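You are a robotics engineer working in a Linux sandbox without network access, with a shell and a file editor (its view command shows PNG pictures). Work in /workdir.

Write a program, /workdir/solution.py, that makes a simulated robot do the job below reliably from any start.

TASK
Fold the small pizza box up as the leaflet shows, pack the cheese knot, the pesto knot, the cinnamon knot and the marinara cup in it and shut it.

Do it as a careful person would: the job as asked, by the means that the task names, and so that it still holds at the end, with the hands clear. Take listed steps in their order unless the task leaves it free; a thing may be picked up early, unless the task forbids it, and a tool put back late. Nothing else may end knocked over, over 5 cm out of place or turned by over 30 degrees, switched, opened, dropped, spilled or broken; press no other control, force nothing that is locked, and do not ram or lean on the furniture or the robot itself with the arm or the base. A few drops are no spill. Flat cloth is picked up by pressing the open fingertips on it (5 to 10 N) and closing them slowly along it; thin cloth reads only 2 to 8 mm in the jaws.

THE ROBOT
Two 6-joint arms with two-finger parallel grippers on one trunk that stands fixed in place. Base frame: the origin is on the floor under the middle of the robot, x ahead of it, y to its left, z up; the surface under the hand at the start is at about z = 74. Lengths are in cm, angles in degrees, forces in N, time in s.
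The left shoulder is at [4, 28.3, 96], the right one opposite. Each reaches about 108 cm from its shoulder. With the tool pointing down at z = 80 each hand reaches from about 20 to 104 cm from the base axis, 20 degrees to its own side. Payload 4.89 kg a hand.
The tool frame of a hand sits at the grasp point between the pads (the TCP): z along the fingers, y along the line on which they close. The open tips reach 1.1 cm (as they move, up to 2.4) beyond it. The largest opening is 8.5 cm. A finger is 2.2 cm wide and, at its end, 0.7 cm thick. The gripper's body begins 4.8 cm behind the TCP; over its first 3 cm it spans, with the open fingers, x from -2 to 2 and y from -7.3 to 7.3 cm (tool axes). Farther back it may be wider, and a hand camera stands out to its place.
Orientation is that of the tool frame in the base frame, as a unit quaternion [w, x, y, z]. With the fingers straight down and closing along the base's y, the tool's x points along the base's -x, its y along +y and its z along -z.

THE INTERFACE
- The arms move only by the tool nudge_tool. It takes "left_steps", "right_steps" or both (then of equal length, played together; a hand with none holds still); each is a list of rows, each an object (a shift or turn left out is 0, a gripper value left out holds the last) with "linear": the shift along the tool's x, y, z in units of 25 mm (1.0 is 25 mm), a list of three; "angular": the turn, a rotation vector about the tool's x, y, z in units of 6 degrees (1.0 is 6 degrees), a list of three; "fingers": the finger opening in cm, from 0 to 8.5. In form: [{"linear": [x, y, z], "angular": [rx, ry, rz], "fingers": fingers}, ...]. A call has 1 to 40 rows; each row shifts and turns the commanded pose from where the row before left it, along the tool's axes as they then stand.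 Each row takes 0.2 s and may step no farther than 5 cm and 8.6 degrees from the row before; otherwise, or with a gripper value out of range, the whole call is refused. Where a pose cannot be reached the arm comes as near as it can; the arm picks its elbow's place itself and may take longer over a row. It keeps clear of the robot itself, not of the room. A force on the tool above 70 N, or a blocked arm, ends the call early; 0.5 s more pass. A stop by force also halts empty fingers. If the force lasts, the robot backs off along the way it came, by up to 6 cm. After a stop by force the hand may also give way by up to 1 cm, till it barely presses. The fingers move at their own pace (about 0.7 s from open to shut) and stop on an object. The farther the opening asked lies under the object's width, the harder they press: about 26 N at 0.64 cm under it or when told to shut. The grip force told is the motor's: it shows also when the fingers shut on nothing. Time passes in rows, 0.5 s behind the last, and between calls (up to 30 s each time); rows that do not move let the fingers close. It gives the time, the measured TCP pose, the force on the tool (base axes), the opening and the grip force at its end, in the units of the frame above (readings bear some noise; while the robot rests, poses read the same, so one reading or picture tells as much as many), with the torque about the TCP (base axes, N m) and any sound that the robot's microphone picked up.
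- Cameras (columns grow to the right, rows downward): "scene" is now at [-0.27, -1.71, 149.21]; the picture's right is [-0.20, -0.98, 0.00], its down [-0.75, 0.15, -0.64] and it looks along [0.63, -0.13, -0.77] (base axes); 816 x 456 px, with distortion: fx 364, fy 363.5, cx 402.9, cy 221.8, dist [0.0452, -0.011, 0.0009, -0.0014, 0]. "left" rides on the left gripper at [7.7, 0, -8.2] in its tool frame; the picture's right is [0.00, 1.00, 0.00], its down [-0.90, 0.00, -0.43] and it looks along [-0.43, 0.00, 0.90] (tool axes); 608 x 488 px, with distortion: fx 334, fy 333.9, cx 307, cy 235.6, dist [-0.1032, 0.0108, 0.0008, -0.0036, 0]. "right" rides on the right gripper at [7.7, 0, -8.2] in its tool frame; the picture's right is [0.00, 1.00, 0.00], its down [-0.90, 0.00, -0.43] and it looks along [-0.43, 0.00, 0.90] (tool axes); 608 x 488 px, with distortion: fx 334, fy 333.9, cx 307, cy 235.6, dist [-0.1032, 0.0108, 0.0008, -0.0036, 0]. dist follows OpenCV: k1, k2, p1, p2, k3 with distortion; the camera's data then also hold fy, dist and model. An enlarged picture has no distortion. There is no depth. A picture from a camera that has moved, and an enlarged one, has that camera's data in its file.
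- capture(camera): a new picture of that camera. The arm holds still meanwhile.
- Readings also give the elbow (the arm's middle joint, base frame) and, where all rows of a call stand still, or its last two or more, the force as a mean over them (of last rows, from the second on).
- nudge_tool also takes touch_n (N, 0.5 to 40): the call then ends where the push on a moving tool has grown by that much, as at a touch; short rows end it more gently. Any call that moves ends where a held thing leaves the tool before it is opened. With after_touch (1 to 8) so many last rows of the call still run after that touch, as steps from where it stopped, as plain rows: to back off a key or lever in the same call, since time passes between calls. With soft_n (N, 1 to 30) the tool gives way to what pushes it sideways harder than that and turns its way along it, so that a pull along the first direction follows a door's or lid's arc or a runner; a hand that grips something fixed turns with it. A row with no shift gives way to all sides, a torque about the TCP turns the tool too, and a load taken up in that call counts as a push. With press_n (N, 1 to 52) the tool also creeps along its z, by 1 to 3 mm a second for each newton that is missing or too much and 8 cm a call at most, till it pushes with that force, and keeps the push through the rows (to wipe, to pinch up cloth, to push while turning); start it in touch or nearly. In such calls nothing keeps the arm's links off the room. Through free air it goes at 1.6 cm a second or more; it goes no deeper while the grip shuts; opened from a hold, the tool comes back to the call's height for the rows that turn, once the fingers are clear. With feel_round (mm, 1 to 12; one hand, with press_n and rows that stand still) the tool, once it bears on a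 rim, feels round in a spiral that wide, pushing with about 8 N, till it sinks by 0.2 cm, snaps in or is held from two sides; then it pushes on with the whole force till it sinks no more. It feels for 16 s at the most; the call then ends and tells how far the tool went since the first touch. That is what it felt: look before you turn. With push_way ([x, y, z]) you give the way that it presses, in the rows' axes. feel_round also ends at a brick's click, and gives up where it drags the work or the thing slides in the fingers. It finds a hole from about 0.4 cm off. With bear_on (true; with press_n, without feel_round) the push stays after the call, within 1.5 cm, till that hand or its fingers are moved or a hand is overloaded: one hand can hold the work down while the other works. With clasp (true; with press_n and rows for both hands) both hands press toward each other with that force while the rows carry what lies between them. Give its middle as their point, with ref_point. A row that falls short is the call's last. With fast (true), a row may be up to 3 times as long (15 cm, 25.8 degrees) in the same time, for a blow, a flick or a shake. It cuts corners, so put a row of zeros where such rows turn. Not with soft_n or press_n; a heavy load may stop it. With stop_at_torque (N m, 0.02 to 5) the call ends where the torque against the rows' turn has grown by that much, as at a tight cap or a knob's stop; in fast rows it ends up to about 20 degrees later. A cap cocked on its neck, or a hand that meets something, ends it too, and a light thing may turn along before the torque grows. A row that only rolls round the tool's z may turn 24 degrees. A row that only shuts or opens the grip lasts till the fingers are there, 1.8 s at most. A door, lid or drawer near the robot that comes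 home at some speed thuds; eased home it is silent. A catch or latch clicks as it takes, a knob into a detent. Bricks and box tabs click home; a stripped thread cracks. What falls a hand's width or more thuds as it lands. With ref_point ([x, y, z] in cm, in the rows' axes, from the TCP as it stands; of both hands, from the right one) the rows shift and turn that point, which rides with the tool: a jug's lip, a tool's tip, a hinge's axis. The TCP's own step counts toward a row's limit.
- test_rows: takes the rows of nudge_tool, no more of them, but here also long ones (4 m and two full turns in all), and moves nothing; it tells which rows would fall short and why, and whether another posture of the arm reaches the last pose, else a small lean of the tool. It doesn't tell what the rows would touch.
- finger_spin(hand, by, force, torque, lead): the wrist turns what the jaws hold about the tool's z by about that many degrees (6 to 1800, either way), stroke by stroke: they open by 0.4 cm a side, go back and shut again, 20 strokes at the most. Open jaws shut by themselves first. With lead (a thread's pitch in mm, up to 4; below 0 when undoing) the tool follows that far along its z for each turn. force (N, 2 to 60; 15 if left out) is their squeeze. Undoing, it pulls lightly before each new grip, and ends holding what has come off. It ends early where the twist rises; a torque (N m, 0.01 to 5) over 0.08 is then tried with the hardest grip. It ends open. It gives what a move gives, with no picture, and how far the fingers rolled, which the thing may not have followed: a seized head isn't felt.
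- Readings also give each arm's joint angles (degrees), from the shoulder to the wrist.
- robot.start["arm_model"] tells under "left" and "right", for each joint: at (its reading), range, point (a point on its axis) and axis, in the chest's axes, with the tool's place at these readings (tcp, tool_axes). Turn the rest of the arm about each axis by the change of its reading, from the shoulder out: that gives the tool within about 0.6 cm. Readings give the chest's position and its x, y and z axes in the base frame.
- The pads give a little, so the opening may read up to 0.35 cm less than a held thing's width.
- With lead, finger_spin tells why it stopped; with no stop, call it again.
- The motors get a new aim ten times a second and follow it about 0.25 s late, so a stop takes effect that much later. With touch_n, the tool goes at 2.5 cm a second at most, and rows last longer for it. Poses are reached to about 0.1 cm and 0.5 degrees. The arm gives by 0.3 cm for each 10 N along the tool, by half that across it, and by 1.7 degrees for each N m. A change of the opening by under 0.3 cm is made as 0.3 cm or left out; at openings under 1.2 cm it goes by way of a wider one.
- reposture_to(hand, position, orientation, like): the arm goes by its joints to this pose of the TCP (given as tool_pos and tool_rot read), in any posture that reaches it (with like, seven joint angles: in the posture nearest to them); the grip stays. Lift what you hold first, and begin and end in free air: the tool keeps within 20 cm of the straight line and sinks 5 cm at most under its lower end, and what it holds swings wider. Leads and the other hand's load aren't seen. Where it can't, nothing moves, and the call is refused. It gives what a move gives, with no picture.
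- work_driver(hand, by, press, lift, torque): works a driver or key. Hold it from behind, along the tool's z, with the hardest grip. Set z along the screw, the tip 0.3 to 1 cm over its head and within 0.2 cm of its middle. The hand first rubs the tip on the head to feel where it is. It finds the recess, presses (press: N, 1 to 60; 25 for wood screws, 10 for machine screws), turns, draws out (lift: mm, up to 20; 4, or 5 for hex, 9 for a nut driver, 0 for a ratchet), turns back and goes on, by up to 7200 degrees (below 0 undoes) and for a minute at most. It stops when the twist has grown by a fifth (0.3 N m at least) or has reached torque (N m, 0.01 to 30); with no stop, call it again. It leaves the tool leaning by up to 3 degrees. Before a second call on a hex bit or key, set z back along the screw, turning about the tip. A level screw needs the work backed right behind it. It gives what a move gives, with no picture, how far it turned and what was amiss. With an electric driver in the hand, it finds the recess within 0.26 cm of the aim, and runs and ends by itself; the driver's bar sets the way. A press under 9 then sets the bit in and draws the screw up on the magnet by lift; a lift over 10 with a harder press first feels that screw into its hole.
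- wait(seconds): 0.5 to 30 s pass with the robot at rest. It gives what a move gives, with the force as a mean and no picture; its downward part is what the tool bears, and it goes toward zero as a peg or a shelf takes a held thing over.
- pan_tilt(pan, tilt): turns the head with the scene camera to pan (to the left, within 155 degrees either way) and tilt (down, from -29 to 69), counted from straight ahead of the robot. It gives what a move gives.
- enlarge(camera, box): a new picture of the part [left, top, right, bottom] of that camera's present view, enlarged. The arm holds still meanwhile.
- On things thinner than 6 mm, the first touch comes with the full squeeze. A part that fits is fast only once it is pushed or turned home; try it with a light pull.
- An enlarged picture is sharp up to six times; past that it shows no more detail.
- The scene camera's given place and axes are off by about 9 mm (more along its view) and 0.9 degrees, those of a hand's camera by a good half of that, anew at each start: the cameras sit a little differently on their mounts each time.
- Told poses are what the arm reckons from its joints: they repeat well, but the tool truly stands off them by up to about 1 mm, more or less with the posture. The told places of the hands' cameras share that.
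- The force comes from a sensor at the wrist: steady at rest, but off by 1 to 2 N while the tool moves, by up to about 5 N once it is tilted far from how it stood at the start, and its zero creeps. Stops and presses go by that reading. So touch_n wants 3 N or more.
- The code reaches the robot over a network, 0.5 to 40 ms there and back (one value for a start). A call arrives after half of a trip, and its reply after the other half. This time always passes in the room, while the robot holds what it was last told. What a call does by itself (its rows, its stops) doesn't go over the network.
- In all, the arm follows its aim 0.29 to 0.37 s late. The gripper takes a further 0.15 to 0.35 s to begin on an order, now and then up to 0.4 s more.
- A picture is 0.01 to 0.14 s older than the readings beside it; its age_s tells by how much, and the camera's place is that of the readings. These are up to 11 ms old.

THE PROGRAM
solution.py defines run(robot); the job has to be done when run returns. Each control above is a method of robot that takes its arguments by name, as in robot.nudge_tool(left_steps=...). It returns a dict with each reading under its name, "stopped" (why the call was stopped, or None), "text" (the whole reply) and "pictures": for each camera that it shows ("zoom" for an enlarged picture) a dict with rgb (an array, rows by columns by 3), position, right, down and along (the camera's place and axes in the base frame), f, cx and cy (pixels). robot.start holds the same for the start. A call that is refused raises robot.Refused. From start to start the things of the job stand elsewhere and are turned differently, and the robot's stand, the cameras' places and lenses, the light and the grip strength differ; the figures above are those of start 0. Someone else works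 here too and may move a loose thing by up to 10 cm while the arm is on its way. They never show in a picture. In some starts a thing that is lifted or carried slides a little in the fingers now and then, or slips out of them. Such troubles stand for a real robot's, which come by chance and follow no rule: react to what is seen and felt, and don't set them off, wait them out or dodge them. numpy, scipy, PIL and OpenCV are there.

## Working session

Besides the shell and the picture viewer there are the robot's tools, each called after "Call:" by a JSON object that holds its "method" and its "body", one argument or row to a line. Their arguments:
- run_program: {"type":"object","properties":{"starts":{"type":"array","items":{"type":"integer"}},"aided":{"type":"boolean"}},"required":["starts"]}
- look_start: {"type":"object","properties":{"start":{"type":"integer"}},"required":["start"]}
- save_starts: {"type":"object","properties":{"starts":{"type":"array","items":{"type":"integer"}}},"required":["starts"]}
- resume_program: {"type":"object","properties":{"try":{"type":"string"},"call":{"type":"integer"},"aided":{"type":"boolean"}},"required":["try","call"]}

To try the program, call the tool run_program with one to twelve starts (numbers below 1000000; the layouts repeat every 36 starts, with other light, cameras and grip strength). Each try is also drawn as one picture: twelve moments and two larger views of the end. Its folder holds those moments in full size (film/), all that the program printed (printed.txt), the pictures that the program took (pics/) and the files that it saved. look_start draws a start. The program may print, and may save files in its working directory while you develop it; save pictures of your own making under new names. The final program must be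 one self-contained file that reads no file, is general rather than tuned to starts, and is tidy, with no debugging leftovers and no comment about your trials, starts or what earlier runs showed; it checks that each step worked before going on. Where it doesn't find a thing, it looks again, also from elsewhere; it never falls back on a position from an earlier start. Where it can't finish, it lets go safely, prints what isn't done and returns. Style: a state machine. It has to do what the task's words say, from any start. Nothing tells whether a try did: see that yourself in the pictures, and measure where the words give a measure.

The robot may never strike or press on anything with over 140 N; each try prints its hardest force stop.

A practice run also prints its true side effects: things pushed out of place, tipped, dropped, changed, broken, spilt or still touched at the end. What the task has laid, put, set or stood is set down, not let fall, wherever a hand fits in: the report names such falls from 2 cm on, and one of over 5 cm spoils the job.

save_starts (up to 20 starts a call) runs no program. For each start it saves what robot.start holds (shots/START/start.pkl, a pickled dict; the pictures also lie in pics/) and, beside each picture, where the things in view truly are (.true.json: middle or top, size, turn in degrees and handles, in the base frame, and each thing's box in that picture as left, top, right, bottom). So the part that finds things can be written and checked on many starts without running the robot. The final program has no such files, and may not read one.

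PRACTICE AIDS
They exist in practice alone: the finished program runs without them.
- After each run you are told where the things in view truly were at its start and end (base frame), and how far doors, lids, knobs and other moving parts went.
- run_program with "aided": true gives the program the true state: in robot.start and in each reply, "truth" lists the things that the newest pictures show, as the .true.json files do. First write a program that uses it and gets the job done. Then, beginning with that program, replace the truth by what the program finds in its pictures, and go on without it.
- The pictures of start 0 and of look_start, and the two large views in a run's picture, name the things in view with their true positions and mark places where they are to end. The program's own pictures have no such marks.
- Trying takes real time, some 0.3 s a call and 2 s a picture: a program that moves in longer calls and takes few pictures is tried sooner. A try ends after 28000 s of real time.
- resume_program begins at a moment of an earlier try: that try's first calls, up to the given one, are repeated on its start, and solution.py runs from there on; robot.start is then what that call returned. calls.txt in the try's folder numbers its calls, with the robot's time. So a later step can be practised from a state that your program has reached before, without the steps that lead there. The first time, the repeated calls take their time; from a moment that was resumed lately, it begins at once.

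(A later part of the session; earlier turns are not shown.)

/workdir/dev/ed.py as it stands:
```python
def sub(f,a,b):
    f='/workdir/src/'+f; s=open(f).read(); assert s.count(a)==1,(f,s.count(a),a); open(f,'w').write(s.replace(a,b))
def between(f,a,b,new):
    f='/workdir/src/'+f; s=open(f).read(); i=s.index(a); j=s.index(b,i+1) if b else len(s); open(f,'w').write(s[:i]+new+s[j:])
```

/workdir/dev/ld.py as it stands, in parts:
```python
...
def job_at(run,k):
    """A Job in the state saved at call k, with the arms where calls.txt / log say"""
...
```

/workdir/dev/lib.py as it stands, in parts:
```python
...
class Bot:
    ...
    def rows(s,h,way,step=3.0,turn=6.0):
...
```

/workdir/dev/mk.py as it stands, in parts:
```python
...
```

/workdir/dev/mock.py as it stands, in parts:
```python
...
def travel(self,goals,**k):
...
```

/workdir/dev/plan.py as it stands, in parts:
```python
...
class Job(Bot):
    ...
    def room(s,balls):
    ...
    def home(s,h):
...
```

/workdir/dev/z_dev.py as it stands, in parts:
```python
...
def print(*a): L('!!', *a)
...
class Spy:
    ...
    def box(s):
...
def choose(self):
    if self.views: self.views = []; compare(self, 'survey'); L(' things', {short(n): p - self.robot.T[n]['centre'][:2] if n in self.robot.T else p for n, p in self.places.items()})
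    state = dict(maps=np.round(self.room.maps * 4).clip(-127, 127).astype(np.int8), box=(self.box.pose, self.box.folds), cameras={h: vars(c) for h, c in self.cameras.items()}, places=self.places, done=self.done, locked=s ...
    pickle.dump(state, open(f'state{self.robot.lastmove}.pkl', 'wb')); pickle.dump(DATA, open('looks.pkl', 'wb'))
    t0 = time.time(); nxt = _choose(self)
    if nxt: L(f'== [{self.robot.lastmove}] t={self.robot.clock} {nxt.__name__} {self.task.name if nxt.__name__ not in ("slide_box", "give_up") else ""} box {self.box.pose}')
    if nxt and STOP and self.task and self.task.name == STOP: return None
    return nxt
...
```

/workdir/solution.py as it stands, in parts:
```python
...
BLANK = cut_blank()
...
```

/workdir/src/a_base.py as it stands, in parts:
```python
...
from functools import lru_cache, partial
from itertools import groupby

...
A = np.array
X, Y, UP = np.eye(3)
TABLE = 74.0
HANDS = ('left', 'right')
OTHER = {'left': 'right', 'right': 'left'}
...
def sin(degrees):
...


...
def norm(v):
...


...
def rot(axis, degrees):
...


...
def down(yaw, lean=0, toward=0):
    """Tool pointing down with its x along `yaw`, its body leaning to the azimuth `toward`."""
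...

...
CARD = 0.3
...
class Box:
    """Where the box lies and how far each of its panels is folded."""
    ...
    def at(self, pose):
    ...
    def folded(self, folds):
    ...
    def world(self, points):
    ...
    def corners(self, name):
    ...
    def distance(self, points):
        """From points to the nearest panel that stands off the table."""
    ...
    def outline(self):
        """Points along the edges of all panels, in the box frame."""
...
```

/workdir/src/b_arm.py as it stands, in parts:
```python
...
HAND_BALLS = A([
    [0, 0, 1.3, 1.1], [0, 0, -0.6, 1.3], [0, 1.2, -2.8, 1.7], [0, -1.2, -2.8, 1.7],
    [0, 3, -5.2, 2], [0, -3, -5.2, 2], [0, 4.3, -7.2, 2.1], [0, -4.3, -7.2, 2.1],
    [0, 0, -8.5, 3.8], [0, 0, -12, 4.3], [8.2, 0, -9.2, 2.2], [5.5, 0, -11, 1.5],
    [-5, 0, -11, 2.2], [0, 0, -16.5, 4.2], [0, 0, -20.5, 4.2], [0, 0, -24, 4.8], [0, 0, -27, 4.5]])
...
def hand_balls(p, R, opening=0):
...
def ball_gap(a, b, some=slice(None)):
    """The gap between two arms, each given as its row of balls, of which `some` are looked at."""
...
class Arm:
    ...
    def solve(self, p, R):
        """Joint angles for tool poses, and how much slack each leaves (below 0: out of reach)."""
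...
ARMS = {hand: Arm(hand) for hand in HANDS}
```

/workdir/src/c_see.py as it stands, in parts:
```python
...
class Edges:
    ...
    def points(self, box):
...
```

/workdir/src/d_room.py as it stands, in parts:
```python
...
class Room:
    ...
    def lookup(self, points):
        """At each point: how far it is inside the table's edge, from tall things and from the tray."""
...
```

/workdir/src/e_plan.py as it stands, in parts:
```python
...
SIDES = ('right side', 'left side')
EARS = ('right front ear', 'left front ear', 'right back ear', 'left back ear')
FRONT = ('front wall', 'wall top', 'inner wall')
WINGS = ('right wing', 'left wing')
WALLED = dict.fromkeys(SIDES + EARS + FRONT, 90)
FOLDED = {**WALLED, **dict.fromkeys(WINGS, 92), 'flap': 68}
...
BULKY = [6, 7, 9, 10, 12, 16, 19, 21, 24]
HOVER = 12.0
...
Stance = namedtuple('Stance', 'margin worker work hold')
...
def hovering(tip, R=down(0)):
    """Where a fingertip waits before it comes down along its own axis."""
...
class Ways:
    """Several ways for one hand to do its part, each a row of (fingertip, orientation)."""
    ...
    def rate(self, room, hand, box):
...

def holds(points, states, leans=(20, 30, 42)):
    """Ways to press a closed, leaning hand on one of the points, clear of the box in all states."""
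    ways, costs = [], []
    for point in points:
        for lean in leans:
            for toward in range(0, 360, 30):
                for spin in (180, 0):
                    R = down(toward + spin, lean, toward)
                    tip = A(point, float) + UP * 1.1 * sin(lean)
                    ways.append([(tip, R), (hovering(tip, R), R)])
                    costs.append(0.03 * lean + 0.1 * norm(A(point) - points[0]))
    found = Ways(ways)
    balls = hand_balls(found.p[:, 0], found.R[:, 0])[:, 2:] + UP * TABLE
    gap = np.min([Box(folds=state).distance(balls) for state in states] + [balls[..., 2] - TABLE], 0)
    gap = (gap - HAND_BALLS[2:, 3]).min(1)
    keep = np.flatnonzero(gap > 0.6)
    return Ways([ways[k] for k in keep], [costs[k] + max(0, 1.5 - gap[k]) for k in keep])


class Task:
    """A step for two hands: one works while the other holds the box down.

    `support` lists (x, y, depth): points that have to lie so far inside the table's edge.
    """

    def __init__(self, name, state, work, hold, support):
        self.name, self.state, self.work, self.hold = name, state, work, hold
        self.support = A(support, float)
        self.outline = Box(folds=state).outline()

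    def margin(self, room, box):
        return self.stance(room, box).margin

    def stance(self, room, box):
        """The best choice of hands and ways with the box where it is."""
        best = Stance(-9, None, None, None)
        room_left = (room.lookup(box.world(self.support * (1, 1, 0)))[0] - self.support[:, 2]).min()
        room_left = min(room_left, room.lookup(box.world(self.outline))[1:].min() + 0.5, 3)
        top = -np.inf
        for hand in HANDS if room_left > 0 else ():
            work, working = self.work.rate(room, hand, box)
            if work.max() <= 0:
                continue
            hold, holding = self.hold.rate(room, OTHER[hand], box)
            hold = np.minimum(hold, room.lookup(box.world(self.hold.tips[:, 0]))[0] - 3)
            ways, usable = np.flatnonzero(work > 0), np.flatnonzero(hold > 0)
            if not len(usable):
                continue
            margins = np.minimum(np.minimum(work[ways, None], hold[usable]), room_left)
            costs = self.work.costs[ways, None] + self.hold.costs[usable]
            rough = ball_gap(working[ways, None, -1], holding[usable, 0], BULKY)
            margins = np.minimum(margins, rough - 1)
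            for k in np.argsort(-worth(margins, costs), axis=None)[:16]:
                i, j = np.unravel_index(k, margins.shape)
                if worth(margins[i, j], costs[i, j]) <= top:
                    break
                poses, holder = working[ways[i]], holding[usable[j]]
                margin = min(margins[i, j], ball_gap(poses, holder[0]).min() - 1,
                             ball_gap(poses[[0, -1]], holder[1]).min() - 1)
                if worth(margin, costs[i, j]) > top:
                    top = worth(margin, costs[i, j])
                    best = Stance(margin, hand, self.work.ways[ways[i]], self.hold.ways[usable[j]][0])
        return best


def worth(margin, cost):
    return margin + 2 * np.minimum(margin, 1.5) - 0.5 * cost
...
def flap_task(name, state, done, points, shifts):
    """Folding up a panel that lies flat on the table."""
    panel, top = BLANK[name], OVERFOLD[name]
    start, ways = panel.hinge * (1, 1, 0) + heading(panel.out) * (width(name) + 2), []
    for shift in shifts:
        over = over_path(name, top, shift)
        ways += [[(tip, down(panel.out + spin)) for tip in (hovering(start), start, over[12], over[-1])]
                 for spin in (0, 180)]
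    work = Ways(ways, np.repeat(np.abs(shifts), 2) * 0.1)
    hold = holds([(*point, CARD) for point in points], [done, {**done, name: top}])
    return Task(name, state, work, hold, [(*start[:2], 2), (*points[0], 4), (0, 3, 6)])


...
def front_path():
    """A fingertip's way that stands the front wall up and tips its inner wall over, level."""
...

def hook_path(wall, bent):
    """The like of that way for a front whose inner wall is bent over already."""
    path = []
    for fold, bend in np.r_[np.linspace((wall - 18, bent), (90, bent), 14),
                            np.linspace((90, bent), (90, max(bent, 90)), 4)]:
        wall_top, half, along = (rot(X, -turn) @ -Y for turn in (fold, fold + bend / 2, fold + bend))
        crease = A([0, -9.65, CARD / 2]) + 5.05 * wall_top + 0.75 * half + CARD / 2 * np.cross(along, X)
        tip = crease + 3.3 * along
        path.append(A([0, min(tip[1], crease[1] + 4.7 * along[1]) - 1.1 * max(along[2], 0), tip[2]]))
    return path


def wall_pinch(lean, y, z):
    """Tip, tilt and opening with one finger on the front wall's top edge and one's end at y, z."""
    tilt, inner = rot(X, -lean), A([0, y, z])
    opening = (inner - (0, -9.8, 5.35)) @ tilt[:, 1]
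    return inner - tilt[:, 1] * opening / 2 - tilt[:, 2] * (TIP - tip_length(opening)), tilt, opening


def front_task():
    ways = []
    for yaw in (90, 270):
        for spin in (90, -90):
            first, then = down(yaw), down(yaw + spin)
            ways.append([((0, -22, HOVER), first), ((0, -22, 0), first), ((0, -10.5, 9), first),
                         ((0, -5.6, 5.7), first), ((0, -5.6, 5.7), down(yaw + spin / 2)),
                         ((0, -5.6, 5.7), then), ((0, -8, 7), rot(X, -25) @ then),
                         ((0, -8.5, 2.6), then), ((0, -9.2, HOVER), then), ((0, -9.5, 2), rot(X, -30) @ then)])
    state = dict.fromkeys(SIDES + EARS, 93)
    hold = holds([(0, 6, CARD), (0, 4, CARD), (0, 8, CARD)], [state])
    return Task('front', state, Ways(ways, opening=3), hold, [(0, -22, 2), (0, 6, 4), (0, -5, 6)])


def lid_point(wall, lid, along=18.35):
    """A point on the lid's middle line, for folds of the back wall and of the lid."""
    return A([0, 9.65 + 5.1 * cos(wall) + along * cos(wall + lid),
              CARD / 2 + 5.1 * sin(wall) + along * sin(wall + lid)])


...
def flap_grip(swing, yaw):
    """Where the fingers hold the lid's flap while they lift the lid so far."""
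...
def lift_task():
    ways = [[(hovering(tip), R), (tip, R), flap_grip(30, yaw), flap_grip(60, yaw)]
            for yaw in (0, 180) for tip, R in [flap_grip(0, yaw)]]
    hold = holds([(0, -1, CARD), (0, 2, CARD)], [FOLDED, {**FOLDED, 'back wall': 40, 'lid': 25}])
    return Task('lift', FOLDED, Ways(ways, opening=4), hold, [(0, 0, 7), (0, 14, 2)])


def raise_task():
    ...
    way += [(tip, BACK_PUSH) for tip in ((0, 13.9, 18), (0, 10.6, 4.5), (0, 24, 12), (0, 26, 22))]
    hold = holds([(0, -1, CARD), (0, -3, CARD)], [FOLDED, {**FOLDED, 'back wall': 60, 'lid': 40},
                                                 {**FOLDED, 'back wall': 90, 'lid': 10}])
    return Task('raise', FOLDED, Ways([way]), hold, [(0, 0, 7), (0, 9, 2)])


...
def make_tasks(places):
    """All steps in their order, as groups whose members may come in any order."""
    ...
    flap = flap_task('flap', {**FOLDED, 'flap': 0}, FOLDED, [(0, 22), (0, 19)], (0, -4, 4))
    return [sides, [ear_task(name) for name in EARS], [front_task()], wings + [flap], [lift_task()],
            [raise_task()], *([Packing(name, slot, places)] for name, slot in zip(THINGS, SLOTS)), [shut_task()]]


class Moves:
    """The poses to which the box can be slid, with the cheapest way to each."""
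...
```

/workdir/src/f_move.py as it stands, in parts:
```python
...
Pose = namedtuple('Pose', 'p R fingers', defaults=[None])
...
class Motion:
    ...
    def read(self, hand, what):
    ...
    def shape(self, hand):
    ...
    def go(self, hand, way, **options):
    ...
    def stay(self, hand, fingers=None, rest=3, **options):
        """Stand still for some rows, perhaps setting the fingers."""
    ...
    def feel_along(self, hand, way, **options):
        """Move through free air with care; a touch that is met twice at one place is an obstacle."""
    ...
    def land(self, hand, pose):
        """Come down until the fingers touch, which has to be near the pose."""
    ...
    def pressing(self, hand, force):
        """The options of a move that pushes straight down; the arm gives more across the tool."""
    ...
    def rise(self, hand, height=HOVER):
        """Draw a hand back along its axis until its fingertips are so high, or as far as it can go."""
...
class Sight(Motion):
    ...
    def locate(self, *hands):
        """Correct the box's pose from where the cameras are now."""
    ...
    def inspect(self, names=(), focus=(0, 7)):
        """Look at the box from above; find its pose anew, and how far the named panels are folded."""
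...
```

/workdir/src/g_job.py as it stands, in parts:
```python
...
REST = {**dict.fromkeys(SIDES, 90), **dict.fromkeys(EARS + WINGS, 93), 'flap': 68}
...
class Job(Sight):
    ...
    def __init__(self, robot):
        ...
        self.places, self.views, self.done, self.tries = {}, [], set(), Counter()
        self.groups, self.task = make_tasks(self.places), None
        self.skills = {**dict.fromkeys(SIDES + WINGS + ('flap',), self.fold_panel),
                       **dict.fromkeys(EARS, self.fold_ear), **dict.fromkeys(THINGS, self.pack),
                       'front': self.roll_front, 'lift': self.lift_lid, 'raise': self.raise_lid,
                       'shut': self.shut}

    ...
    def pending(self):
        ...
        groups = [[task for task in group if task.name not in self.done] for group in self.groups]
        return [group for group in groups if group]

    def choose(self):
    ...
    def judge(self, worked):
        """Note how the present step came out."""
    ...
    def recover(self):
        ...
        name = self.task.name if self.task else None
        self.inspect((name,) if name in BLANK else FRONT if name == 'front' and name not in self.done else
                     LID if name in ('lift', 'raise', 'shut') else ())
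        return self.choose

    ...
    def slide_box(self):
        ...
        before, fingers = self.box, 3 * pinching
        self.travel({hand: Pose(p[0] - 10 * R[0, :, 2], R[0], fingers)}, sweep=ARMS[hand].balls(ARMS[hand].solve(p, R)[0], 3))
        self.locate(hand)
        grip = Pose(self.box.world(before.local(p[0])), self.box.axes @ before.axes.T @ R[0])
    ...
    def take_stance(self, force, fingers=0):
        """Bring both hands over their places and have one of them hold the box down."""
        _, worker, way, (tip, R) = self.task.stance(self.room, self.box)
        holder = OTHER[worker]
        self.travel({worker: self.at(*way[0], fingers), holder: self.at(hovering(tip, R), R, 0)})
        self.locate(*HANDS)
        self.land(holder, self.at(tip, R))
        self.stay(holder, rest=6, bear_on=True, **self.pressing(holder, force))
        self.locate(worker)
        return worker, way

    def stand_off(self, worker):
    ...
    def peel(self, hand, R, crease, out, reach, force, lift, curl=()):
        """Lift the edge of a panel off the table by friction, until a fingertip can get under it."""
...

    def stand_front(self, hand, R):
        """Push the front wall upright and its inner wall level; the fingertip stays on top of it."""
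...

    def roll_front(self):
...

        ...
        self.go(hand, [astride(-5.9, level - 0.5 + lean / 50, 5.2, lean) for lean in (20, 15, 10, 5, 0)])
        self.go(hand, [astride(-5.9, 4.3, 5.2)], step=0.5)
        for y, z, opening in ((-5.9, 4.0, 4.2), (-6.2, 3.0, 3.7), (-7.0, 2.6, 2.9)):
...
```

View /workdir/pics/m.png

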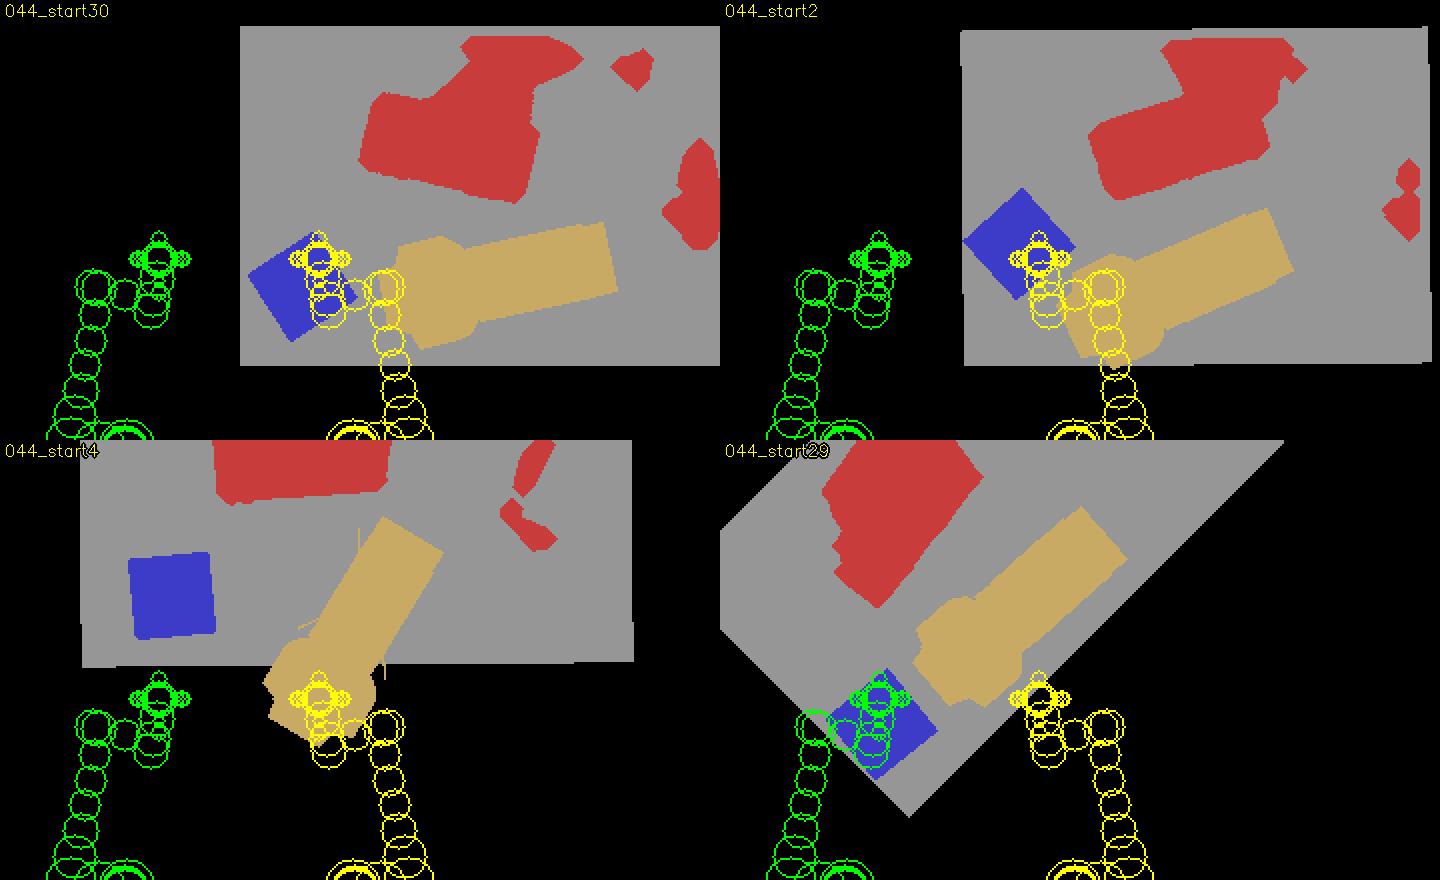

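```bash
cd /workdir && cat > /tmp/e.py <<'E'
exec(open('/workdir/dev/ed.py').read())
between('e_plan.py',"def holds(","class Task",'''def holds(points, states, hops=(None,)):
    """Ways to press a closed, leaning hand on one of the points, clear of the box in all states.

    Each is the pressing pose, the waiting pose and, with `hops`, a later pose that far back.
    """
    ways, costs = [], []
    for point, lean, toward, spin, hop in product(points, (20, 30, 42), range(0, 360, 30), (180, 0), hops):
        R = down(toward + spin, lean, toward)
        tip = A([*point, CARD + 1.1 * sin(lean)])
        ways.append([(tip, R), (hovering(tip, R), R)] + ([] if hop is None else [(tip + hop * Y, R)]))
        costs.append(0.03 * lean + 0.1 * norm(A(point) - points[0]) + 0.04 * (hop or 0))
    found = Ways(ways)
    balls = hand_balls(found.p[:, ::2], found.R[:, ::2])[:, :, 2:] + UP * TABLE
    gap = np.min([Box(folds=state).distance(balls) for state in states] + [balls[..., 2] - TABLE], 0)
    gap = (gap - HAND_BALLS[2:, 3]).min((1, 2))
    keep = np.flatnonzero(gap > 0.6)
    return Ways([ways[k] for k in keep], [costs[k] + max(0, 1.5 - gap[k]) for k in keep])


''')
sub('a_base.py',"import groupby","import groupby, product")
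between('e_plan.py',"class Task:","    def margin(self, room, box):",'''class Task:
    """A step for two hands: one works while the other holds the box down.

    `support` lists (x, y, depth): points that have to lie so far inside the table's edge.
    The last `late` poses of the working hand come after the holding hand has hopped back.
    """

    def __init__(self, name, state, work, hold, support, late=0):
        self.name, self.work, self.hold, self.support = name, work, hold, A(support, float)
        self.outline = Box(folds=state).outline()
        self.holding = [0] * (work.p.shape[1] - late) + [2] * late

''')
between('e_plan.py',"            hold = np.minimum(hold, room.lookup","        return best\n\n\ndef worth",'''            hold = np.minimum(hold, room.lookup(box.world(self.hold.tips[:, ::2]))[0].min(1) - 3)
            ways, usable = np.flatnonzero(work > 0), np.flatnonzero(hold > 0)
            if not len(usable):
                continue
            margins = np.minimum(np.minimum(work[ways, None], hold[usable]), room_left)
            costs = self.work.costs[ways, None] + self.hold.costs[usable]
            for held, last in {held: k for k, held in enumerate(self.holding)}.items():
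                margins = np.minimum(margins, ball_gap(working[ways, None, last], holding[usable, held], BULKY) - 1)
            for k in np.argsort(-worth(margins, costs), axis=None)[:16]:
                i, j = np.unravel_index(k, margins.shape)
                if worth(margins[i, j], costs[i, j]) <= top:
                    break
                poses, holder = working[ways[i]], holding[usable[j]]
                margin = min(margins[i, j], ball_gap(poses, holder[self.holding]).min() - 1,
                             ball_gap(poses[[0, self.holding.count(0) - 1]], holder[1]).min() - 1)
                if worth(margin, costs[i, j]) > top:
                    top = worth(margin, costs[i, j])
                    best = Stance(margin, hand, self.work.ways[ways[i]], self.hold.ways[usable[j]])
''')
s=open('/workdir/src/e_plan.py').read()
s=s.replace("holds([(*point, CARD) for point in points], ","holds(points, ").replace("holds([(0, -1, CARD), (0, 2, CARD)], ","holds([(0, -1), (0, 2)], ").replace("holds([(0, -1, CARD), (0, -3, CARD)], ","holds([(0, -1), (0, -3)], ")
s=s.replace("(tip, R), flap_grip(30, yaw), flap_grip(60, yaw)]","*(flap_grip(swing, yaw) for swing in (0, 20, 35, 50, 65))]")
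open('/workdir/src/e_plan.py','w').write(s)
between('e_plan.py',"def hook_path(","def wall_pinch","")
between('e_plan.py',"def front_task():","def lid_point",'''def roll_poses(R):
    """The poses that bound the rolling-in of the inner wall, with the fingers closing across it."""
    return [((0, -8, 7), rot(X, -25) @ R), ((0, -8.5, 2.6), R), ((0, -9.2, HOVER), R), ((0, -9.5, 2), rot(X, -30) @ R)]


def front_task():
    ways = []
    for yaw, spin in product((90, 270), (90, -90)):
        first, then = down(yaw), down(yaw + spin)
        ways.append([((0, -22, HOVER), first), ((0, -22, 0), first), ((0, -10.5, 9), first)]
                    + [((0, -5.6, 5.7), R) for R in (first, down(yaw + spin / 2), then)] + roll_poses(then))
    state = dict.fromkeys(SIDES + EARS, 93)
    hold = holds([(0, 6), (0, 4), (0, 8)], [state], hops=(0, 12))
    return Task('front', state, Ways(ways, opening=3), hold, [(0, -22, 2), (0, -5, 6)], late=4)


def bent_front_task():
    """The front once more, after it has sprung open with its inner wall bent over."""
    ways = [[(tip, rot(X, 20) @ R) for tip in ((0, -20, HOVER), (0, -20, 3.5), (0, -8, 5))] + roll_poses(R)
            for R in (down(0), down(180))]
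    state = dict.fromkeys(SIDES + EARS, 93)
    hold = holds([(0, 6), (0, 12), (0, 18), (0, 24)], [state])
    return Task('front', state, Ways(ways, opening=3), hold, [(0, -10, 2), (0, -5, 6)])


''')
sub('g_job.py',"""        _, worker, way, (tip, R) = self.task.stance(self.room, self.box)
        holder = OTHER[worker]
        self.travel({worker: self.at(*way[0], fingers), holder: self.at(hovering(tip, R), R, 0)})
        self.locate(*HANDS)
        self.land(holder, self.at(tip, R))
        self.stay(holder, rest=6, bear_on=True, **self.pressing(holder, force))
        self.locate(worker)
        return worker, way
""","""        self.stance = _, worker, way, hold = self.task.stance(self.room, self.box)
        self.travel({worker: self.at(*way[0], fingers), OTHER[worker]: self.at(*hold[1], 0)})
        self.locate(*HANDS)
        self.hold_down(OTHER[worker], hold[0], force)
        self.locate(worker)
        return worker, way

    def hold_down(self, hand, where, force):
        self.land(hand, self.at(*where))
        self.stay(hand, rest=6, bear_on=True, **self.pressing(hand, force))
""")
sub('g_job.py',"self.groups, self.task = make_tasks(self.places), None","self.groups, self.task, self.stance = make_tasks(self.places), None, None")
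between('g_job.py',"    def stand_front(","        self.go(hand, [astride(-5.9, 4.3, 5.2)], step=0.5)",'''    def astride(self, y, z, opening, lean=0):
        """The working hand across the front wall, with the end of its inner finger at y, z."""
        tilt = rot(X, -lean)
        tip = (0, y, z + 0.7 * sin(max(lean, 0))) - tilt[:, 1] * opening / 2
        return self.at(tip, tilt @ self.stance.work[-2][1], opening)

    def front_bend(self):
        return self.box.folds['wall top'] + self.box.folds['inner wall']

    def stand_flat_front(self):
        """Push the front wall upright and its inner wall level, and open the fingers across it."""
        hand, ((_, R), *_) = self.take_stance(35)
        if self.box.corners('inner wall')[:, 2].max() > TABLE + 1.3:
            self.feel_along(hand, [self.at((0, -22, 9), R), self.at((0, -22, 0.5), R)])
        else:
            self.peel(hand, R, A([0, -9.65, 0]), -Y, 10.5, 13, 20, curl=(7.7, 4.5))
        self.go(hand, [self.at(tip, R) for tip in front_path()], step=1.3)
        self.go(hand, [self.astride(-5.6, 5.7, 0)], turn=8)
        first, _, later = self.stance.hold
        if norm(later[0] - first[0]) > 1:
            self.rise(OTHER[hand], 2.5)
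            self.hold_down(OTHER[hand], later, 20)
        self.go(hand, [self.astride(-5.7, 5.7, 0, 25)], turn=5)
        self.go(hand, [self.astride(-5.9, 5.7, opening, 25) for opening in (1.3, 2.3, 3.3, 4.3, 5.2)], rest=3)
        self.go(hand, [self.astride(-5.9, 5.2 + lean / 50, 5.2, lean) for lean in (20, 15, 10, 5, 0)])

    def stand_bent_front(self):
        """Push the front wall upright with one finger while the other rides over its inner wall."""
        hand, _ = self.take_stance(20, fingers=4.5)
        self.feel_along(hand, [self.astride(-18, 9, 4.5, -20), self.astride(-18, 3.8, 4.5, -20)])
        self.go(hand, [self.astride(y, z, 4.5, -20) for y, z in ((-13.5, 3.8), (-10, 5.2), (-5.8, 5.5))], step=0.7)
        self.go(hand, [self.astride(-5.9, 4.6, 5.2)], turn=3)

    def roll_front(self):
        """Raise the front wall, roll its inner wall over the ears and press the tabs home."""
        if self.task is self.bent_front:
            self.stand_bent_front()
        else:
            self.stand_flat_front()
        hand, R, astride = self.stance.worker, self.stance.work[-2][1], self.astride
''')
sub('g_job.py',"        self.skills = {","        self.bent_front = bent_front_task()\n        self.skills = {")
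sub('g_job.py','''        return [group for group in groups if group]
''','''        return [[self.bent_front] if group[0].name == 'front' and self.front_bend() > 55 else group
                for group in groups if group]
''')
E
python3 /tmp/e.py; time OMP_NUM_THREADS=1 python3 dev/mock.py 039 044 2>&1 | uniq | cut -c1-330 | tail -40
```

```text
039_start0 rs@0 SLIDE@46 ls@66 rbe@112 lbe@147 rfe@189 lfe@229 SLIDE@264 f@289 f@373 rw@415 SLIDE@458 lw@484 l@528 r@557 ck@592 pk@621 ck@650 mc@673 SLIDE@699 s@719 calls 324 cpu 5
039_start12 ls@0 SLIDE@43 rs@75 lfe@123 rbe@160 lbe@198 SLIDE@234 rfe@267 f@308 f@388 rw@432 SLIDE@476 lw@492 l@536 r@567 ck@605 pk@630 ck@652 mc@677 s@707 calls 313 cpu 5
039_start2 SLIDE@0 rs@18 SLIDE@65 ls@82 lbe@127 rbe@164 SLIDE@201 rfe@234 lfe@266 f@302 rw@395 f@440 SLIDE@482 lw@498 SLIDE@547 l@570 r@598 ck@636 pk@667 ck@693 mc@722 s@745 calls 326 cpu 6
039_start29 ls@0 SLIDE@46 rs@62 lfe@111 rbe@149 lbe@190 SLIDE@228 rfe@262 f@297 rw@379 SLIDE@428 f@443 lw@489 l@538 r@568 ck@603 pk@636 ck@668 mc@695 s@725 calls 318 cpu 6
039_start4 rs@0 SLIDE@47 ls@62 rbe@106 rfe@142 lbe@180 lfe@216 SLIDE@256 f@285 rw@362 f@407 SLIDE@452 lw@486 l@531 r@558 ck@594 pk@622 ck@650 mc@680 s@713 calls 314 cpu 5
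039_start30 SLIDE@0 ls@18 SLIDE@66 rs@83 rbe@126 SLIDE@158 rfe@189 lfe@228 lbe@262 SLIDE@293 f@309 rw@396 f@444 SLIDE@485 lw@500 SLIDE@546 l@573 r@602 ck@637 pk@664 ck@687 mc@709 s@735 calls 331 cpu 7
   BAD marinara cup left slack 8.3 gap -0.5 [9.15 0.   3.  ] ['one', 'run', 'slide_box', 'rise', 'go', 'go_together']
   BAD marinara cup left slack 7.7 gap -2.7 [9.15 0.   3.  ] ['one', 'run', 'slide_box', 'rise', 'go', 'go_together']
   BAD marinara cup left slack 8.6 gap -1.4 [ 9.15  0.   12.5 ] ['view_of', 'travel', 'travel', 'follow', 'go', 'go_together']
044_start0 rs@0 SLIDE@45 ls@66 rbe@111 lbe@150 rfe@195 lfe@235 SLIDE@271 f@296 rw@374 f@418 SLIDE@464 lw@487 l@535 r@562 ck@598 pk@626 ck@655 mc@683 SLIDE@709 s@731 calls 320 cpu 5
044_start13 SLIDE@0 rs@16 SLIDE@63 ls@85 rfe@129 rbe@165 lfe@199 lbe@234 f@269 rw@353 SLIDE@396 f@414 lw@458 SLIDE@503 l@522 r@554 ck@587 pk@610 ck@635 mc@658 s@682 calls 319 cpu 7
044_start2 SLIDE@0 rs@18 SLIDE@67 ls@84 lbe@129 rbe@165 SLIDE@203 rfe@235 lfe@271 f@300 f@387 rw@430 SLIDE@478 lw@494 SLIDE@536 l@565 r@593 ck@628 pk@658 ck@684 mc@709 s@735 calls 325 cpu 6
044_start29 ls@0 SLIDE@50 rs@67 lfe@119 rbe@158 lbe@198 SLIDE@236 rfe@270 f@305 rw@391 SLIDE@439 f@459 lw@505 l@553 r@582 ck@618 pk@647 ck@672 mc@699 s@727 calls 316 cpu 6
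044_start4 rs@0 SLIDE@47 ls@62 rbe@106 lbe@142 rfe@177 lfe@216 SLIDE@255 f@283 rw@361 f@404 SLIDE@449 lw@483 l@528 r@555 ck@591 pk@620 ck@647 mc@678 s@705 calls 314 cpu 5
slide box: there is no place for the next step
Not done: front, right wing, left wing, flap, lift, raise, cheese knot, pesto knot, cinnamon knot, marinara cup, shut
044_start30 SLIDE@0 ls@18 SLIDE@66 rs@83 rbe@126 SLIDE@158 rfe@190 lfe@229 lbe@263 SLIDE@293 SLIDE@294 SLIDE@295 SLIDE@296 SLIDE@297 SLIDE@298 SLIDE@299 SLIDE@300 SLIDE@301 SLIDE@301 SLIDE@302 SLIDE@303 SLIDE@304 SLIDE@305 SLIDE@306 calls 130 cpu 20
real	0m48.740s
user	1m23.697s
sys	0m0.921s
```

```bash
cd /workdir && cat > /tmp/e.py <<'E'
exec(open('/workdir/dev/ed.py').read())
sub('g_job.py',"""        self.travel({hand: Pose(p[0] - 10 * R[0, :, 2], R[0], fingers)}, sweep=ARMS[hand].balls(ARMS[hand].solve(p, R)[0], 3))
""","""        over = p - 10 * R[..., 2]
        sweep = ARMS[hand].balls(ARMS[hand].solve(np.r_[p, over], np.r_[R, R])[0], 3)
        self.travel({hand: Pose(over[0], R[0], fingers)}, sweep=sweep)
""")
E
python3 /tmp/e.py; cat > /tmp/d.py <<'E'
exec(open('/workdir/dev/ld.py').read())
J=job_at('044_start30',184); M=Moves(J.room,J.box,True); nodes=np.flatnonzero(np.isfinite(M.costs)); print(len(nodes))
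t=front_task(); rows=[]
for n in nodes:
    b=J.box.at(M.poses[n]); room=J.room
    rl=min((room.lookup(b.world(t.support*(1,1,0)))[0]-t.support[:,2]).min(), room.lookup(b.world(t.outline))[1:].min()+.5)
    if rl<0: continue
    for h in HANDS:
        w,W=t.work.rate(room,h,b)
        if w.max()<=0: continue
        ho,H=t.hold.rate(room,OTHER[h],b)
        if ho.max()<=0: continue
        u=np.flatnonzero(ho>0); best=None
        for i in np.flatnonzero(w>0):
            g=ball_gap(W[i][None],H[u][:,t.holding])-1; gh=ball_gap(W[i][None,[0,5]],H[u][:,1:2]).min(1)-1
            m=np.minimum(np.minimum(g.min(1),ho[u]),gh); j=m.argmax()
            rows.append((min(m[j],w[i],rl),M.poses[n].round(0),h,i,round(w[i],1),round(ho[u][j],1),round(gh[j],1),g[j].round(0)))
rows.sort(key=lambda r:-r[0])
for r in rows[:14]: print(r)
E
python3 /tmp/d.py | sed 's/np.float64//g; s/array//g; s/np.int64//g'
```

```text
1171
(np.float32(1.0), ([ 34., -67.,  -9.]), 'right', (0), (5.6), (1.0), (5.1), ([ 5.,  5.,  5.,  2.,  5.,  5.,  9., 10., 10.,  5.]))
(np.float32(1.0), ([ 34., -67.,  -9.]), 'right', (1), (5.6), (1.0), (5.1), ([ 5.,  5.,  5.,  2.,  5.,  5.,  9., 10., 10.,  5.]))
(np.float32(1.0), ([ 34., -67.,  -9.]), 'right', (3), (5.6), (1.0), (5.1), ([ 5.,  5.,  5.,  5.,  5.,  5.,  9., 10., 10.,  5.]))
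((-0.12061072344360113), ([  43.,  -67., -339.]), 'right', (0), (5.6), (0.3), (-0.1), ([3., 3., 3., 4., 4., 4., 0., 0., 0., 0.]))
((-0.12061072344360113), ([  43.,  -67., -339.]), 'right', (1), (5.6), (0.3), (-0.1), ([3., 3., 3., 4., 4., 4., 0., 0., 0., 0.]))
((-0.12061072344360113), ([  43.,  -67., -339.]), 'right', (3), (2.2), (0.3), (-0.1), ([3., 3., 3., 4., 4., 4., 0., 0., 0., 0.]))
((-1.5124029564870423), ([ 31., -70.,   1.]), 'right', (0), (5.6), (0.3), (-0.2), ([-2., -2., -1., -1., -1., -1., -1., -1., -1., -1.]))
((-1.5124029564870423), ([ 31., -70.,   1.]), 'right', (1), (5.6), (0.3), (-0.2), ([-2., -2., -1., -1., -1., -1., -1., -1., -1., -1.]))
((-1.5124029564870423), ([ 31., -70.,   1.]), 'right', (3), (2.5), (0.3), (-0.2), ([-2., -2., -1., -1., -1., -1., -1., -1., -1., -1.]))
((-1.6732394447896617), ([ 31., -67.,   1.]), 'right', (0), (5.6), (3.2), (-1.2), ([-2., -2., -1., -1., -1., -1., -1., -1., -1., -1.]))
((-1.6732394447896617), ([ 31., -67.,   1.]), 'right', (1), (5.6), (3.2), (-1.2), ([-2., -2., -1., -1., -1., -1., -1., -1., -1., -1.]))
((-1.6732394447896617), ([ 31., -67.,   1.]), 'right', (3), (2.7), (3.2), (-1.2), ([-2., -2., -1., -1., -1., -1., -1., -1., -1., -1.]))
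((-1.9680865224500588), ([  49.,  -46., -219.]), 'right', (0), (2.3), (1.2), (-1.2), ([ 7.,  3.,  4., -2., -0.,  0., -0., -2.,  5., -2.]))
((-1.9680865224500588), ([  49.,  -43., -219.]), 'right', (0), (3.8), (1.5), (-1.3), ([ 8.,  3.,  4., -2., -0.,  0., -0., -1.,  5., -2.]))
```

```bash
cd /workdir && sed -i 's/product(points, (20, 30, 42), range/product(points, (20, 30, 42, 54), range/' src/e_plan.py && python3 /tmp/d.py | sed 's/np.float64//g; s/array//g; s/np.int64//g' | awk 'NR%3==2' | cut -c1-160; cat > /tmp/d2.py <<'E'
exec(open('/workdir/dev/ld.py').read())
for run,k in (('044_start30',184),('044_start2',174)):
  J=job_at(run,k)
  for g in J.groups[:6]+[[J.bent_front]]:
    for t in g:
      st={'side':{}, 'ear':dict.fromkeys(SIDES,90)}.get(t.name.split()[-1], dict.fromkeys(SIDES+EARS,93) if t.name=='front' else WALLED)
      b=Box(J.box.pose,st); M=Moves(J.room,b,True); nodes=np.flatnonzero(np.isfinite(M.costs)&M.coarse); t0=time.time()
      m=A([t.margin(J.room,b.at(M.poses[n])) for n in nodes]); print(run[4:],t.name,len(nodes),(m>.7).sum(),(m>1.5).sum(),m.max().round(1),'%.1fs'%(time.time()-t0))
E
python3 /tmp/d2.py
```

```text
(np.float32(1.0), ([ 34., -67.,  -9.]), 'right', (0), (5.6), (1.6), (6.2), ([7., 7., 8., 5., 8., 8., 7., 8., 8., 1.]))
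((0.9193731935090597), ([ 34., -70.,   1.]), 'right', (0), (5.6), (0.9), (1.1), ([2., 2., 3., 3., 3., 3., 5., 5., 5., 5.]))
((0.24762912153581862), ([ 31., -70.,  -9.]), 'right', (0), (5.6), (0.4), (2.9), ([4., 4., 5., 5., 5., 5., 6., 5., 5., 0.]))
((-0.12061072344360113), ([  43.,  -67., -339.]), 'right', (0), (5.6), (0.3), (-0.1), ([3., 3., 3., 4., 4., 4., 0., 0., 0., 0.]))
((-0.16024979325391353), ([  37.,  -70., -349.]), 'right', (0), (5.6), (0.7), (-0.2), ([1., 1., 1., 1., 1., 1., 1., 1., 1., 1.]))
start30 right side 76 1 0 1.5 0.1s
start30 left side 76 8 5 2.9 0.1s
start30 right front ear 128 23 18 3.0 0.2s
start30 left front ear 128 27 24 3.0 0.2s
start30 right back ear 128 39 28 3.0 0.2s
start30 left back ear 128 42 33 3.0 0.2s
start30 front 133 0 0 -2.0 0.1s
start30 right wing 227 12 8 2.9 0.2s
start30 left wing 227 8 3 2.6 0.2s
start30 flap 227 7 5 3.0 0.2s
start30 lift 227 20 19 3.0 0.2s
start30 raise 227 18 18 3.0 0.2s
start30 front 133 19 16 3.0 0.1s
start2 right side 134 7 6 3.0 0.1s
start2 left side 134 17 14 3.0 0.1s
start2 right front ear 224 27 21 3.0 0.3s
start2 left front ear 224 40 35 3.0 0.3s
start2 right back ear 224 61 50 3.0 0.3s
start2 left back ear 224 56 44 3.0 0.3s
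start2 front 236 7 3 2.8 0.3s
start2 right wing 297 24 19 3.0 0.3s
start2 left wing 297 9 6 3.0 0.3s
start2 flap 297 20 17 3.0 0.3s
start2 lift 297 42 38 3.0 0.3s
start2 raise 297 37 31 3.0 0.3s
start2 front 236 27 23 3.0 0.2s
```

```bash
cd /workdir && cp -r src /tmp/src_hop && cat > /tmp/e.py <<'E'
exec(open('/workdir/dev/ed.py').read())
between('e_plan.py',"def holds(","class Task",'''def holds(points, states):
    """Ways to press a closed, leaning hand on one of the points, clear of the box in all states."""
    ways, costs = [], []
    for point, lean, toward, spin in product(points, (20, 30, 42, 54), range(0, 360, 30), (180, 0)):
        R = down(toward + spin, lean, toward)
        tip = A([*point, CARD + 1.1 * sin(lean)])
        ways.append([(tip, R), (hovering(tip, R), R)])
        costs.append(0.03 * lean + 1.5 * (lean > 45) + 0.1 * norm(A(point) - points[0]))
    found = Ways(ways)
    balls = hand_balls(found.p[:, 0], found.R[:, 0])[:, 2:] + UP * TABLE
    gap = np.min([Box(folds=state).distance(balls) for state in states] + [balls[..., 2] - TABLE], 0)
    gap = (gap - HAND_BALLS[2:, 3]).min(1)
    keep = np.flatnonzero(gap > 0.6)
    return Ways([ways[k] for k in keep], [costs[k] + max(0, 1.5 - gap[k]) for k in keep])


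''')
sub('e_plan.py',"    The last `late` poses of the working hand come after the holding hand has hopped back.\n","")
sub('e_plan.py',", support, late=0):",", support):")
sub('e_plan.py',"        self.holding = [0] * (work.p.shape[1] - late) + [2] * late\n","")
sub('e_plan.py',"self.hold.tips[:, ::2]))[0].min(1) - 3)","self.hold.tips[:, 0]))[0] - 3)")
sub('e_plan.py',"""            for held, last in {held: k for k, held in enumerate(self.holding)}.items():
                margins = np.minimum(margins, ball_gap(working[ways, None, last], holding[usable, held], BULKY) - 1)
""","""            margins = np.minimum(margins, ball_gap(working[ways, None, -1], holding[usable, 0], BULKY) - 1)
""")
sub('e_plan.py',"holder[self.holding]","holder[0]")
sub('e_plan.py',"poses[[0, self.holding.count(0) - 1]]","poses[[0, -1]]")
between('e_plan.py',"def roll_poses(R):","def lid_point",'''def crease_task():
    tips = ((0, -22, HOVER), (0, -22, 0), (0, -10.5, 9), (0, -5.6, 5.7))
    ways = Ways([[(tip, down(yaw)) for tip in tips] for yaw in (90, 270)])
    state = dict.fromkeys(SIDES + EARS, 93)
    return Task('front wall', state, ways, holds([(0, 6), (0, 4), (0, 8)], [state]), [(0, -22, 2), (0, -5, 6)])


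def roll_task():
    poses = (((0, -20, HOVER), 20), ((0, -20, 3.5), 20), ((0, -8, 5), 20),
             ((0, -8.5, 2.6), 0), ((0, -9.2, HOVER), 0), ((0, -9.5, 2), -30))
    ways = Ways([[(tip, rot(X, tilt) @ down(yaw)) for tip, tilt in poses] for yaw in (0, 180)], opening=3)
    state = {**dict.fromkeys(SIDES + EARS, 93), **CREASED}
    hold = holds([(0, 6), (0, 12), (0, 18), (0, 24)], [state])
    return Task('inner wall', state, ways, hold, [(0, -10, 2), (0, -5, 6)])


''')
sub('e_plan.py',"[front_task()], wings + [flap], [lift_task()],\n            [raise_task()], ","[crease_task()], [roll_task()], wings + [flap],\n            [lift_task()], [raise_task()], ")
sub('e_plan.py',"WALLED = ","CREASED = dict(zip(FRONT, (50, 57, 15)))\nWALLED = ")
sub('g_job.py',"        self.bent_front = bent_front_task()\n","")
sub('g_job.py','''        return [[self.bent_front] if group[0].name == 'front' and self.front_bend() > 55 else group
                for group in groups if group]
''','''        return [group for group in groups if group]
''')
sub('g_job.py',"'front': self.roll_front, ","'front wall': self.crease_front, 'inner wall': self.roll_front,\n                       ")
sub('g_job.py',"self.groups, self.task, self.stance = make_tasks(self.places), None, None","self.groups, self.task = make_tasks(self.places), None")
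sub('g_job.py',"self.stance = _, worker, way, hold =","_, worker, way, hold =")
sub('g_job.py',"""        self.hold_down(OTHER[worker], hold[0], force)
        self.locate(worker)
        return worker, way

    def hold_down(self, hand, where, force):
        self.land(hand, self.at(*where))
        self.stay(hand, rest=6, bear_on=True, **self.pressing(hand, force))
""","""        self.land(OTHER[worker], self.at(*hold[0]))
        self.stay(OTHER[worker], rest=6, bear_on=True, **self.pressing(OTHER[worker], force))
        self.locate(worker)
        return worker, way
""")
sub('g_job.py',"""(name,) if name in BLANK else FRONT if name == 'front' and name not in self.done else
""","""FRONT if name in FRONT and not self.locked else (name,) if name in REST else
""")
between('g_job.py',"    def astride(self","        self.go(hand, [astride(-5.9, 4.3, 5.2)], step=0.5)",'''    def crease_front(self):
        """Push the front wall upright and bend its inner wall over; both spring part of the way back."""
        hand, ((_, R), *_) = self.take_stance(35)
        if self.box.corners('inner wall')[:, 2].max() > TABLE + 1.3:
            self.feel_along(hand, [self.at((0, -22, 9), R), self.at((0, -22, 0.5), R)])
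        else:
            self.peel(hand, R, A([0, -9.65, 0]), -Y, 10.5, 13, 20, curl=(7.7, 4.5))
        self.go(hand, [self.at(tip, R) for tip in front_path()], step=1.3)
        for y, z in ((-5.9, 5), (-6.3, 4.4), (-7, 3.9), (-8, 3.4), (-9, 3.0)):
            self.go(hand, [self.at((0, y, z), R)], step=0.5, rest=2)
        self.go(hand, [self.at((0, -12, 6), R), self.at((0, -15, 10), R)], step=1)
        self.stand_off(hand)
        self.box = self.box.folded(CREASED)
        self.inspect(FRONT, (0, 0))
        return self.judge(self.box.folds['wall top'] + self.box.folds['inner wall'] > 45)

    def roll_front(self):
        """Stand the front wall up, roll its inner wall over the ears and press the tabs home."""
        hand, way = self.take_stance(20, fingers=4.5)
        R = way[-2][1]

        def astride(y, z, opening, tilt=0):
            return self.at((0, y, z) - rot(X, tilt)[:, 1] * opening / 2, rot(X, tilt) @ R, opening)

        self.feel_along(hand, [astride(-18, 9, 4.5, 20), astride(-18, 3.8, 4.5, 20)])
        for y, z in ((-13.5, 3.8), (-12, 4.6), (-10.5, 5.3), (-9, 5.7), (-7.5, 5.7), (-5.8, 5.5)):
            self.go(hand, [astride(y, z, 4.5, 20)], step=0.7)
        self.go(hand, [astride(-5.9, 4.6, 5.2)], turn=3)
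''')
E
python3 /tmp/e.py; sed -i "s/dict.fromkeys(SIDES+EARS,93) if t.name=='front' else/dict.fromkeys(SIDES+EARS,93) if t.name=='front wall' else {**dict.fromkeys(SIDES+EARS,93),**CREASED} if t.name=='inner wall' else/; s/J.groups\[:6\]+\[\[J.bent_front\]\]/J.groups[2:4]/" /tmp/d2.py; python3 /tmp/d2.py; dev/mk.py o=1 stop='left wing' resume=runs/044_start29/state166.pkl; sed -i "s/STOP and self.task and self.task.name == STOP/STOP and (STOP in self.done or self.tries['trouble'] > 2)/" dev/z_dev.py; dev/mk.py o=1 stop='inner wall' resume=runs/044_start29/state166.pkl
```

```text
start30 front wall 133 0 0 0.5 0.1s
start30 inner wall 193 24 18 3.0 0.2s
start2 front wall 236 12 7 2.8 0.2s
start2 inner wall 286 30 26 3.0 0.3s
ok 245643
ok 245656
```

Call:
{"method": "resume_program", "body": {
  "try": "044_start29",
  "call": 166,
  "aided": true
}}

```text
start 29: the program ran to its end; ended at 584 s after 85 calls; force stops 0; side effects: none; picture: runs/045_start29/film.png
truly, at the start (base frame, cm): small pizza box middle [86.1, -20.6, 74.1], turned 43.0 degrees; cheese knot middle [37.8, 20.0, 75.7], turned -51.0 degrees; small pizza box inside top [86.0, -20.5, 74.3], turned 43.0 degrees; pesto knot middle [43.1, 13.5, 75.7], turned -1.0 degrees; cinnamon knot middle [44.4, 25.3, 75.7], turned 49.0 degrees; marinara cup middle [49.6, 18.8, 75.7], turned -51.0 degrees; order tray middle [43.7, 19.4, 74.6], turned -51.0 degrees; small pizza box lid flap middle [62.1, 5.1, 74.1], turned to 0.0 degrees (shut 90.0, open 0.0); small pizza box left lid wing middle [61.7, -10.2, 74.1], turned to 0.0 degrees (shut 90.0, open 0.0); small pizza box left back ear middle [69.3, -19.7, 74.1], turned to 0.0 degrees (shut 90.0, open 0.0); small pizza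 box right lid wing middle [77.4, 4.4, 74.1], turned to 0.0 degrees (shut 90.0, open 0.0); small pizza box lid middle [69.8, -3.1, 74.1], turned to 0.0 degrees (shut 90.0, open 0.0); box leaflet middle [94.9, 14.5, 87.3], turned -36.0 degrees; small pizza box back wall middle [77.8, -11.7, 74.1], turned to -0.0 degrees (shut 90.0, open 0.0); small pizza box left side middle [77.5, -28.6, 74.1], turned to 0.0 degrees (shut 90.0, open 0.0)
truly, at the end (base frame, cm): small pizza box middle [79.2, -31.1, 74.2], turned 22.0 degrees; cheese knot middle [37.8, 20.0, 75.7], turned -51.0 degrees; small pizza box inside top [79.1, -31.0, 74.3], turned 22.0 degrees; pesto knot middle [43.1, 13.5, 75.7], turned -1.0 degrees; cinnamon knot middle [44.4, 25.3, 75.7], turned 49.0 degrees; marinara cup middle [49.6, 18.8, 75.7], turned -51.0 degrees; small pizza box right back ear middle [81.6, -20.2, 76.7], turned to 91.2 degrees (shut 90.0, open 0.0); small pizza box left back ear middle [70.0, -25.0, 76.7], turned to 95.1 degrees (shut 90.0, open 0.0); small pizza box back wall middle [74.7, -19.8, 74.1], turned to -0.0 degrees (shut 90.0, open 0.0); small pizza box lid middle [70.3, -8.9, 74.1], turned to 0.0 degrees (shut 90.0, open 0.0); small pizza box right lid wing middle [80.2, -4.6, 74.2], turned to 0.1 degrees (shut 90.0, open 0.0); small pizza box left lid wing middle [60.3, -12.5, 74.2], turned to 0.1 degrees (shut 90.0, open 0.0); small pizza box wall top middle [82.6, -39.8, 79.3], turned to 87.9 degrees (shut 90.0, open 0.0); small pizza box left side middle [70.7, -34.5, 76.7], turned to 90.8 degrees (shut 90.0, open 0.0); small pizza box right side middle [87.7, -27.7, 76.7], turned to 90.2 degrees (shut 90.0, open 0.0); small pizza box left front ear middle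 [76.9, -42.1, 76.7], turned to 89.6 degrees (shut 90.0, open 0.0)
truly, parts that move: small pizza box lid flap turns from 90 (shut) to 0 (open) degrees: 0 at the start, 0 to 0 on the way, 0 at the end; small pizza box left lid wing turns from 90 (shut) to 0 (open) degrees: 0 at the start, 0 to 0.1 on the way, 0.1 at the end; small pizza box left back ear turns from 90 (shut) to 0 (open) degrees: 0 at the start, -68.9 to 168.4 on the way, 95.1 at the end; small pizza box right lid wing turns from 90 (shut) to 0 (open) degrees: 0 at the start, 0 to 0.1 on the way, 0.1 at the end; small pizza box lid turns from 90 (shut) to 0 (open) degrees: 0 at the start, -0.1 to 0 on the way, 0 at the end; small pizza box back wall turns from 90 (shut) to 0 (open) degrees: -0 at the start, -0.1 to 3.2 on the way, -0 at the end; small pizza box left side turns from 90 (shut) to 0 (open) degrees: 0 at the start, 0 to 158 on the way, 90.8 at the end; small pizza box right back ear turns from 90 (shut) to 0 (open) degrees: 0 at the start, -68.7 to 161.8 on the way, 91.2 at the end
```

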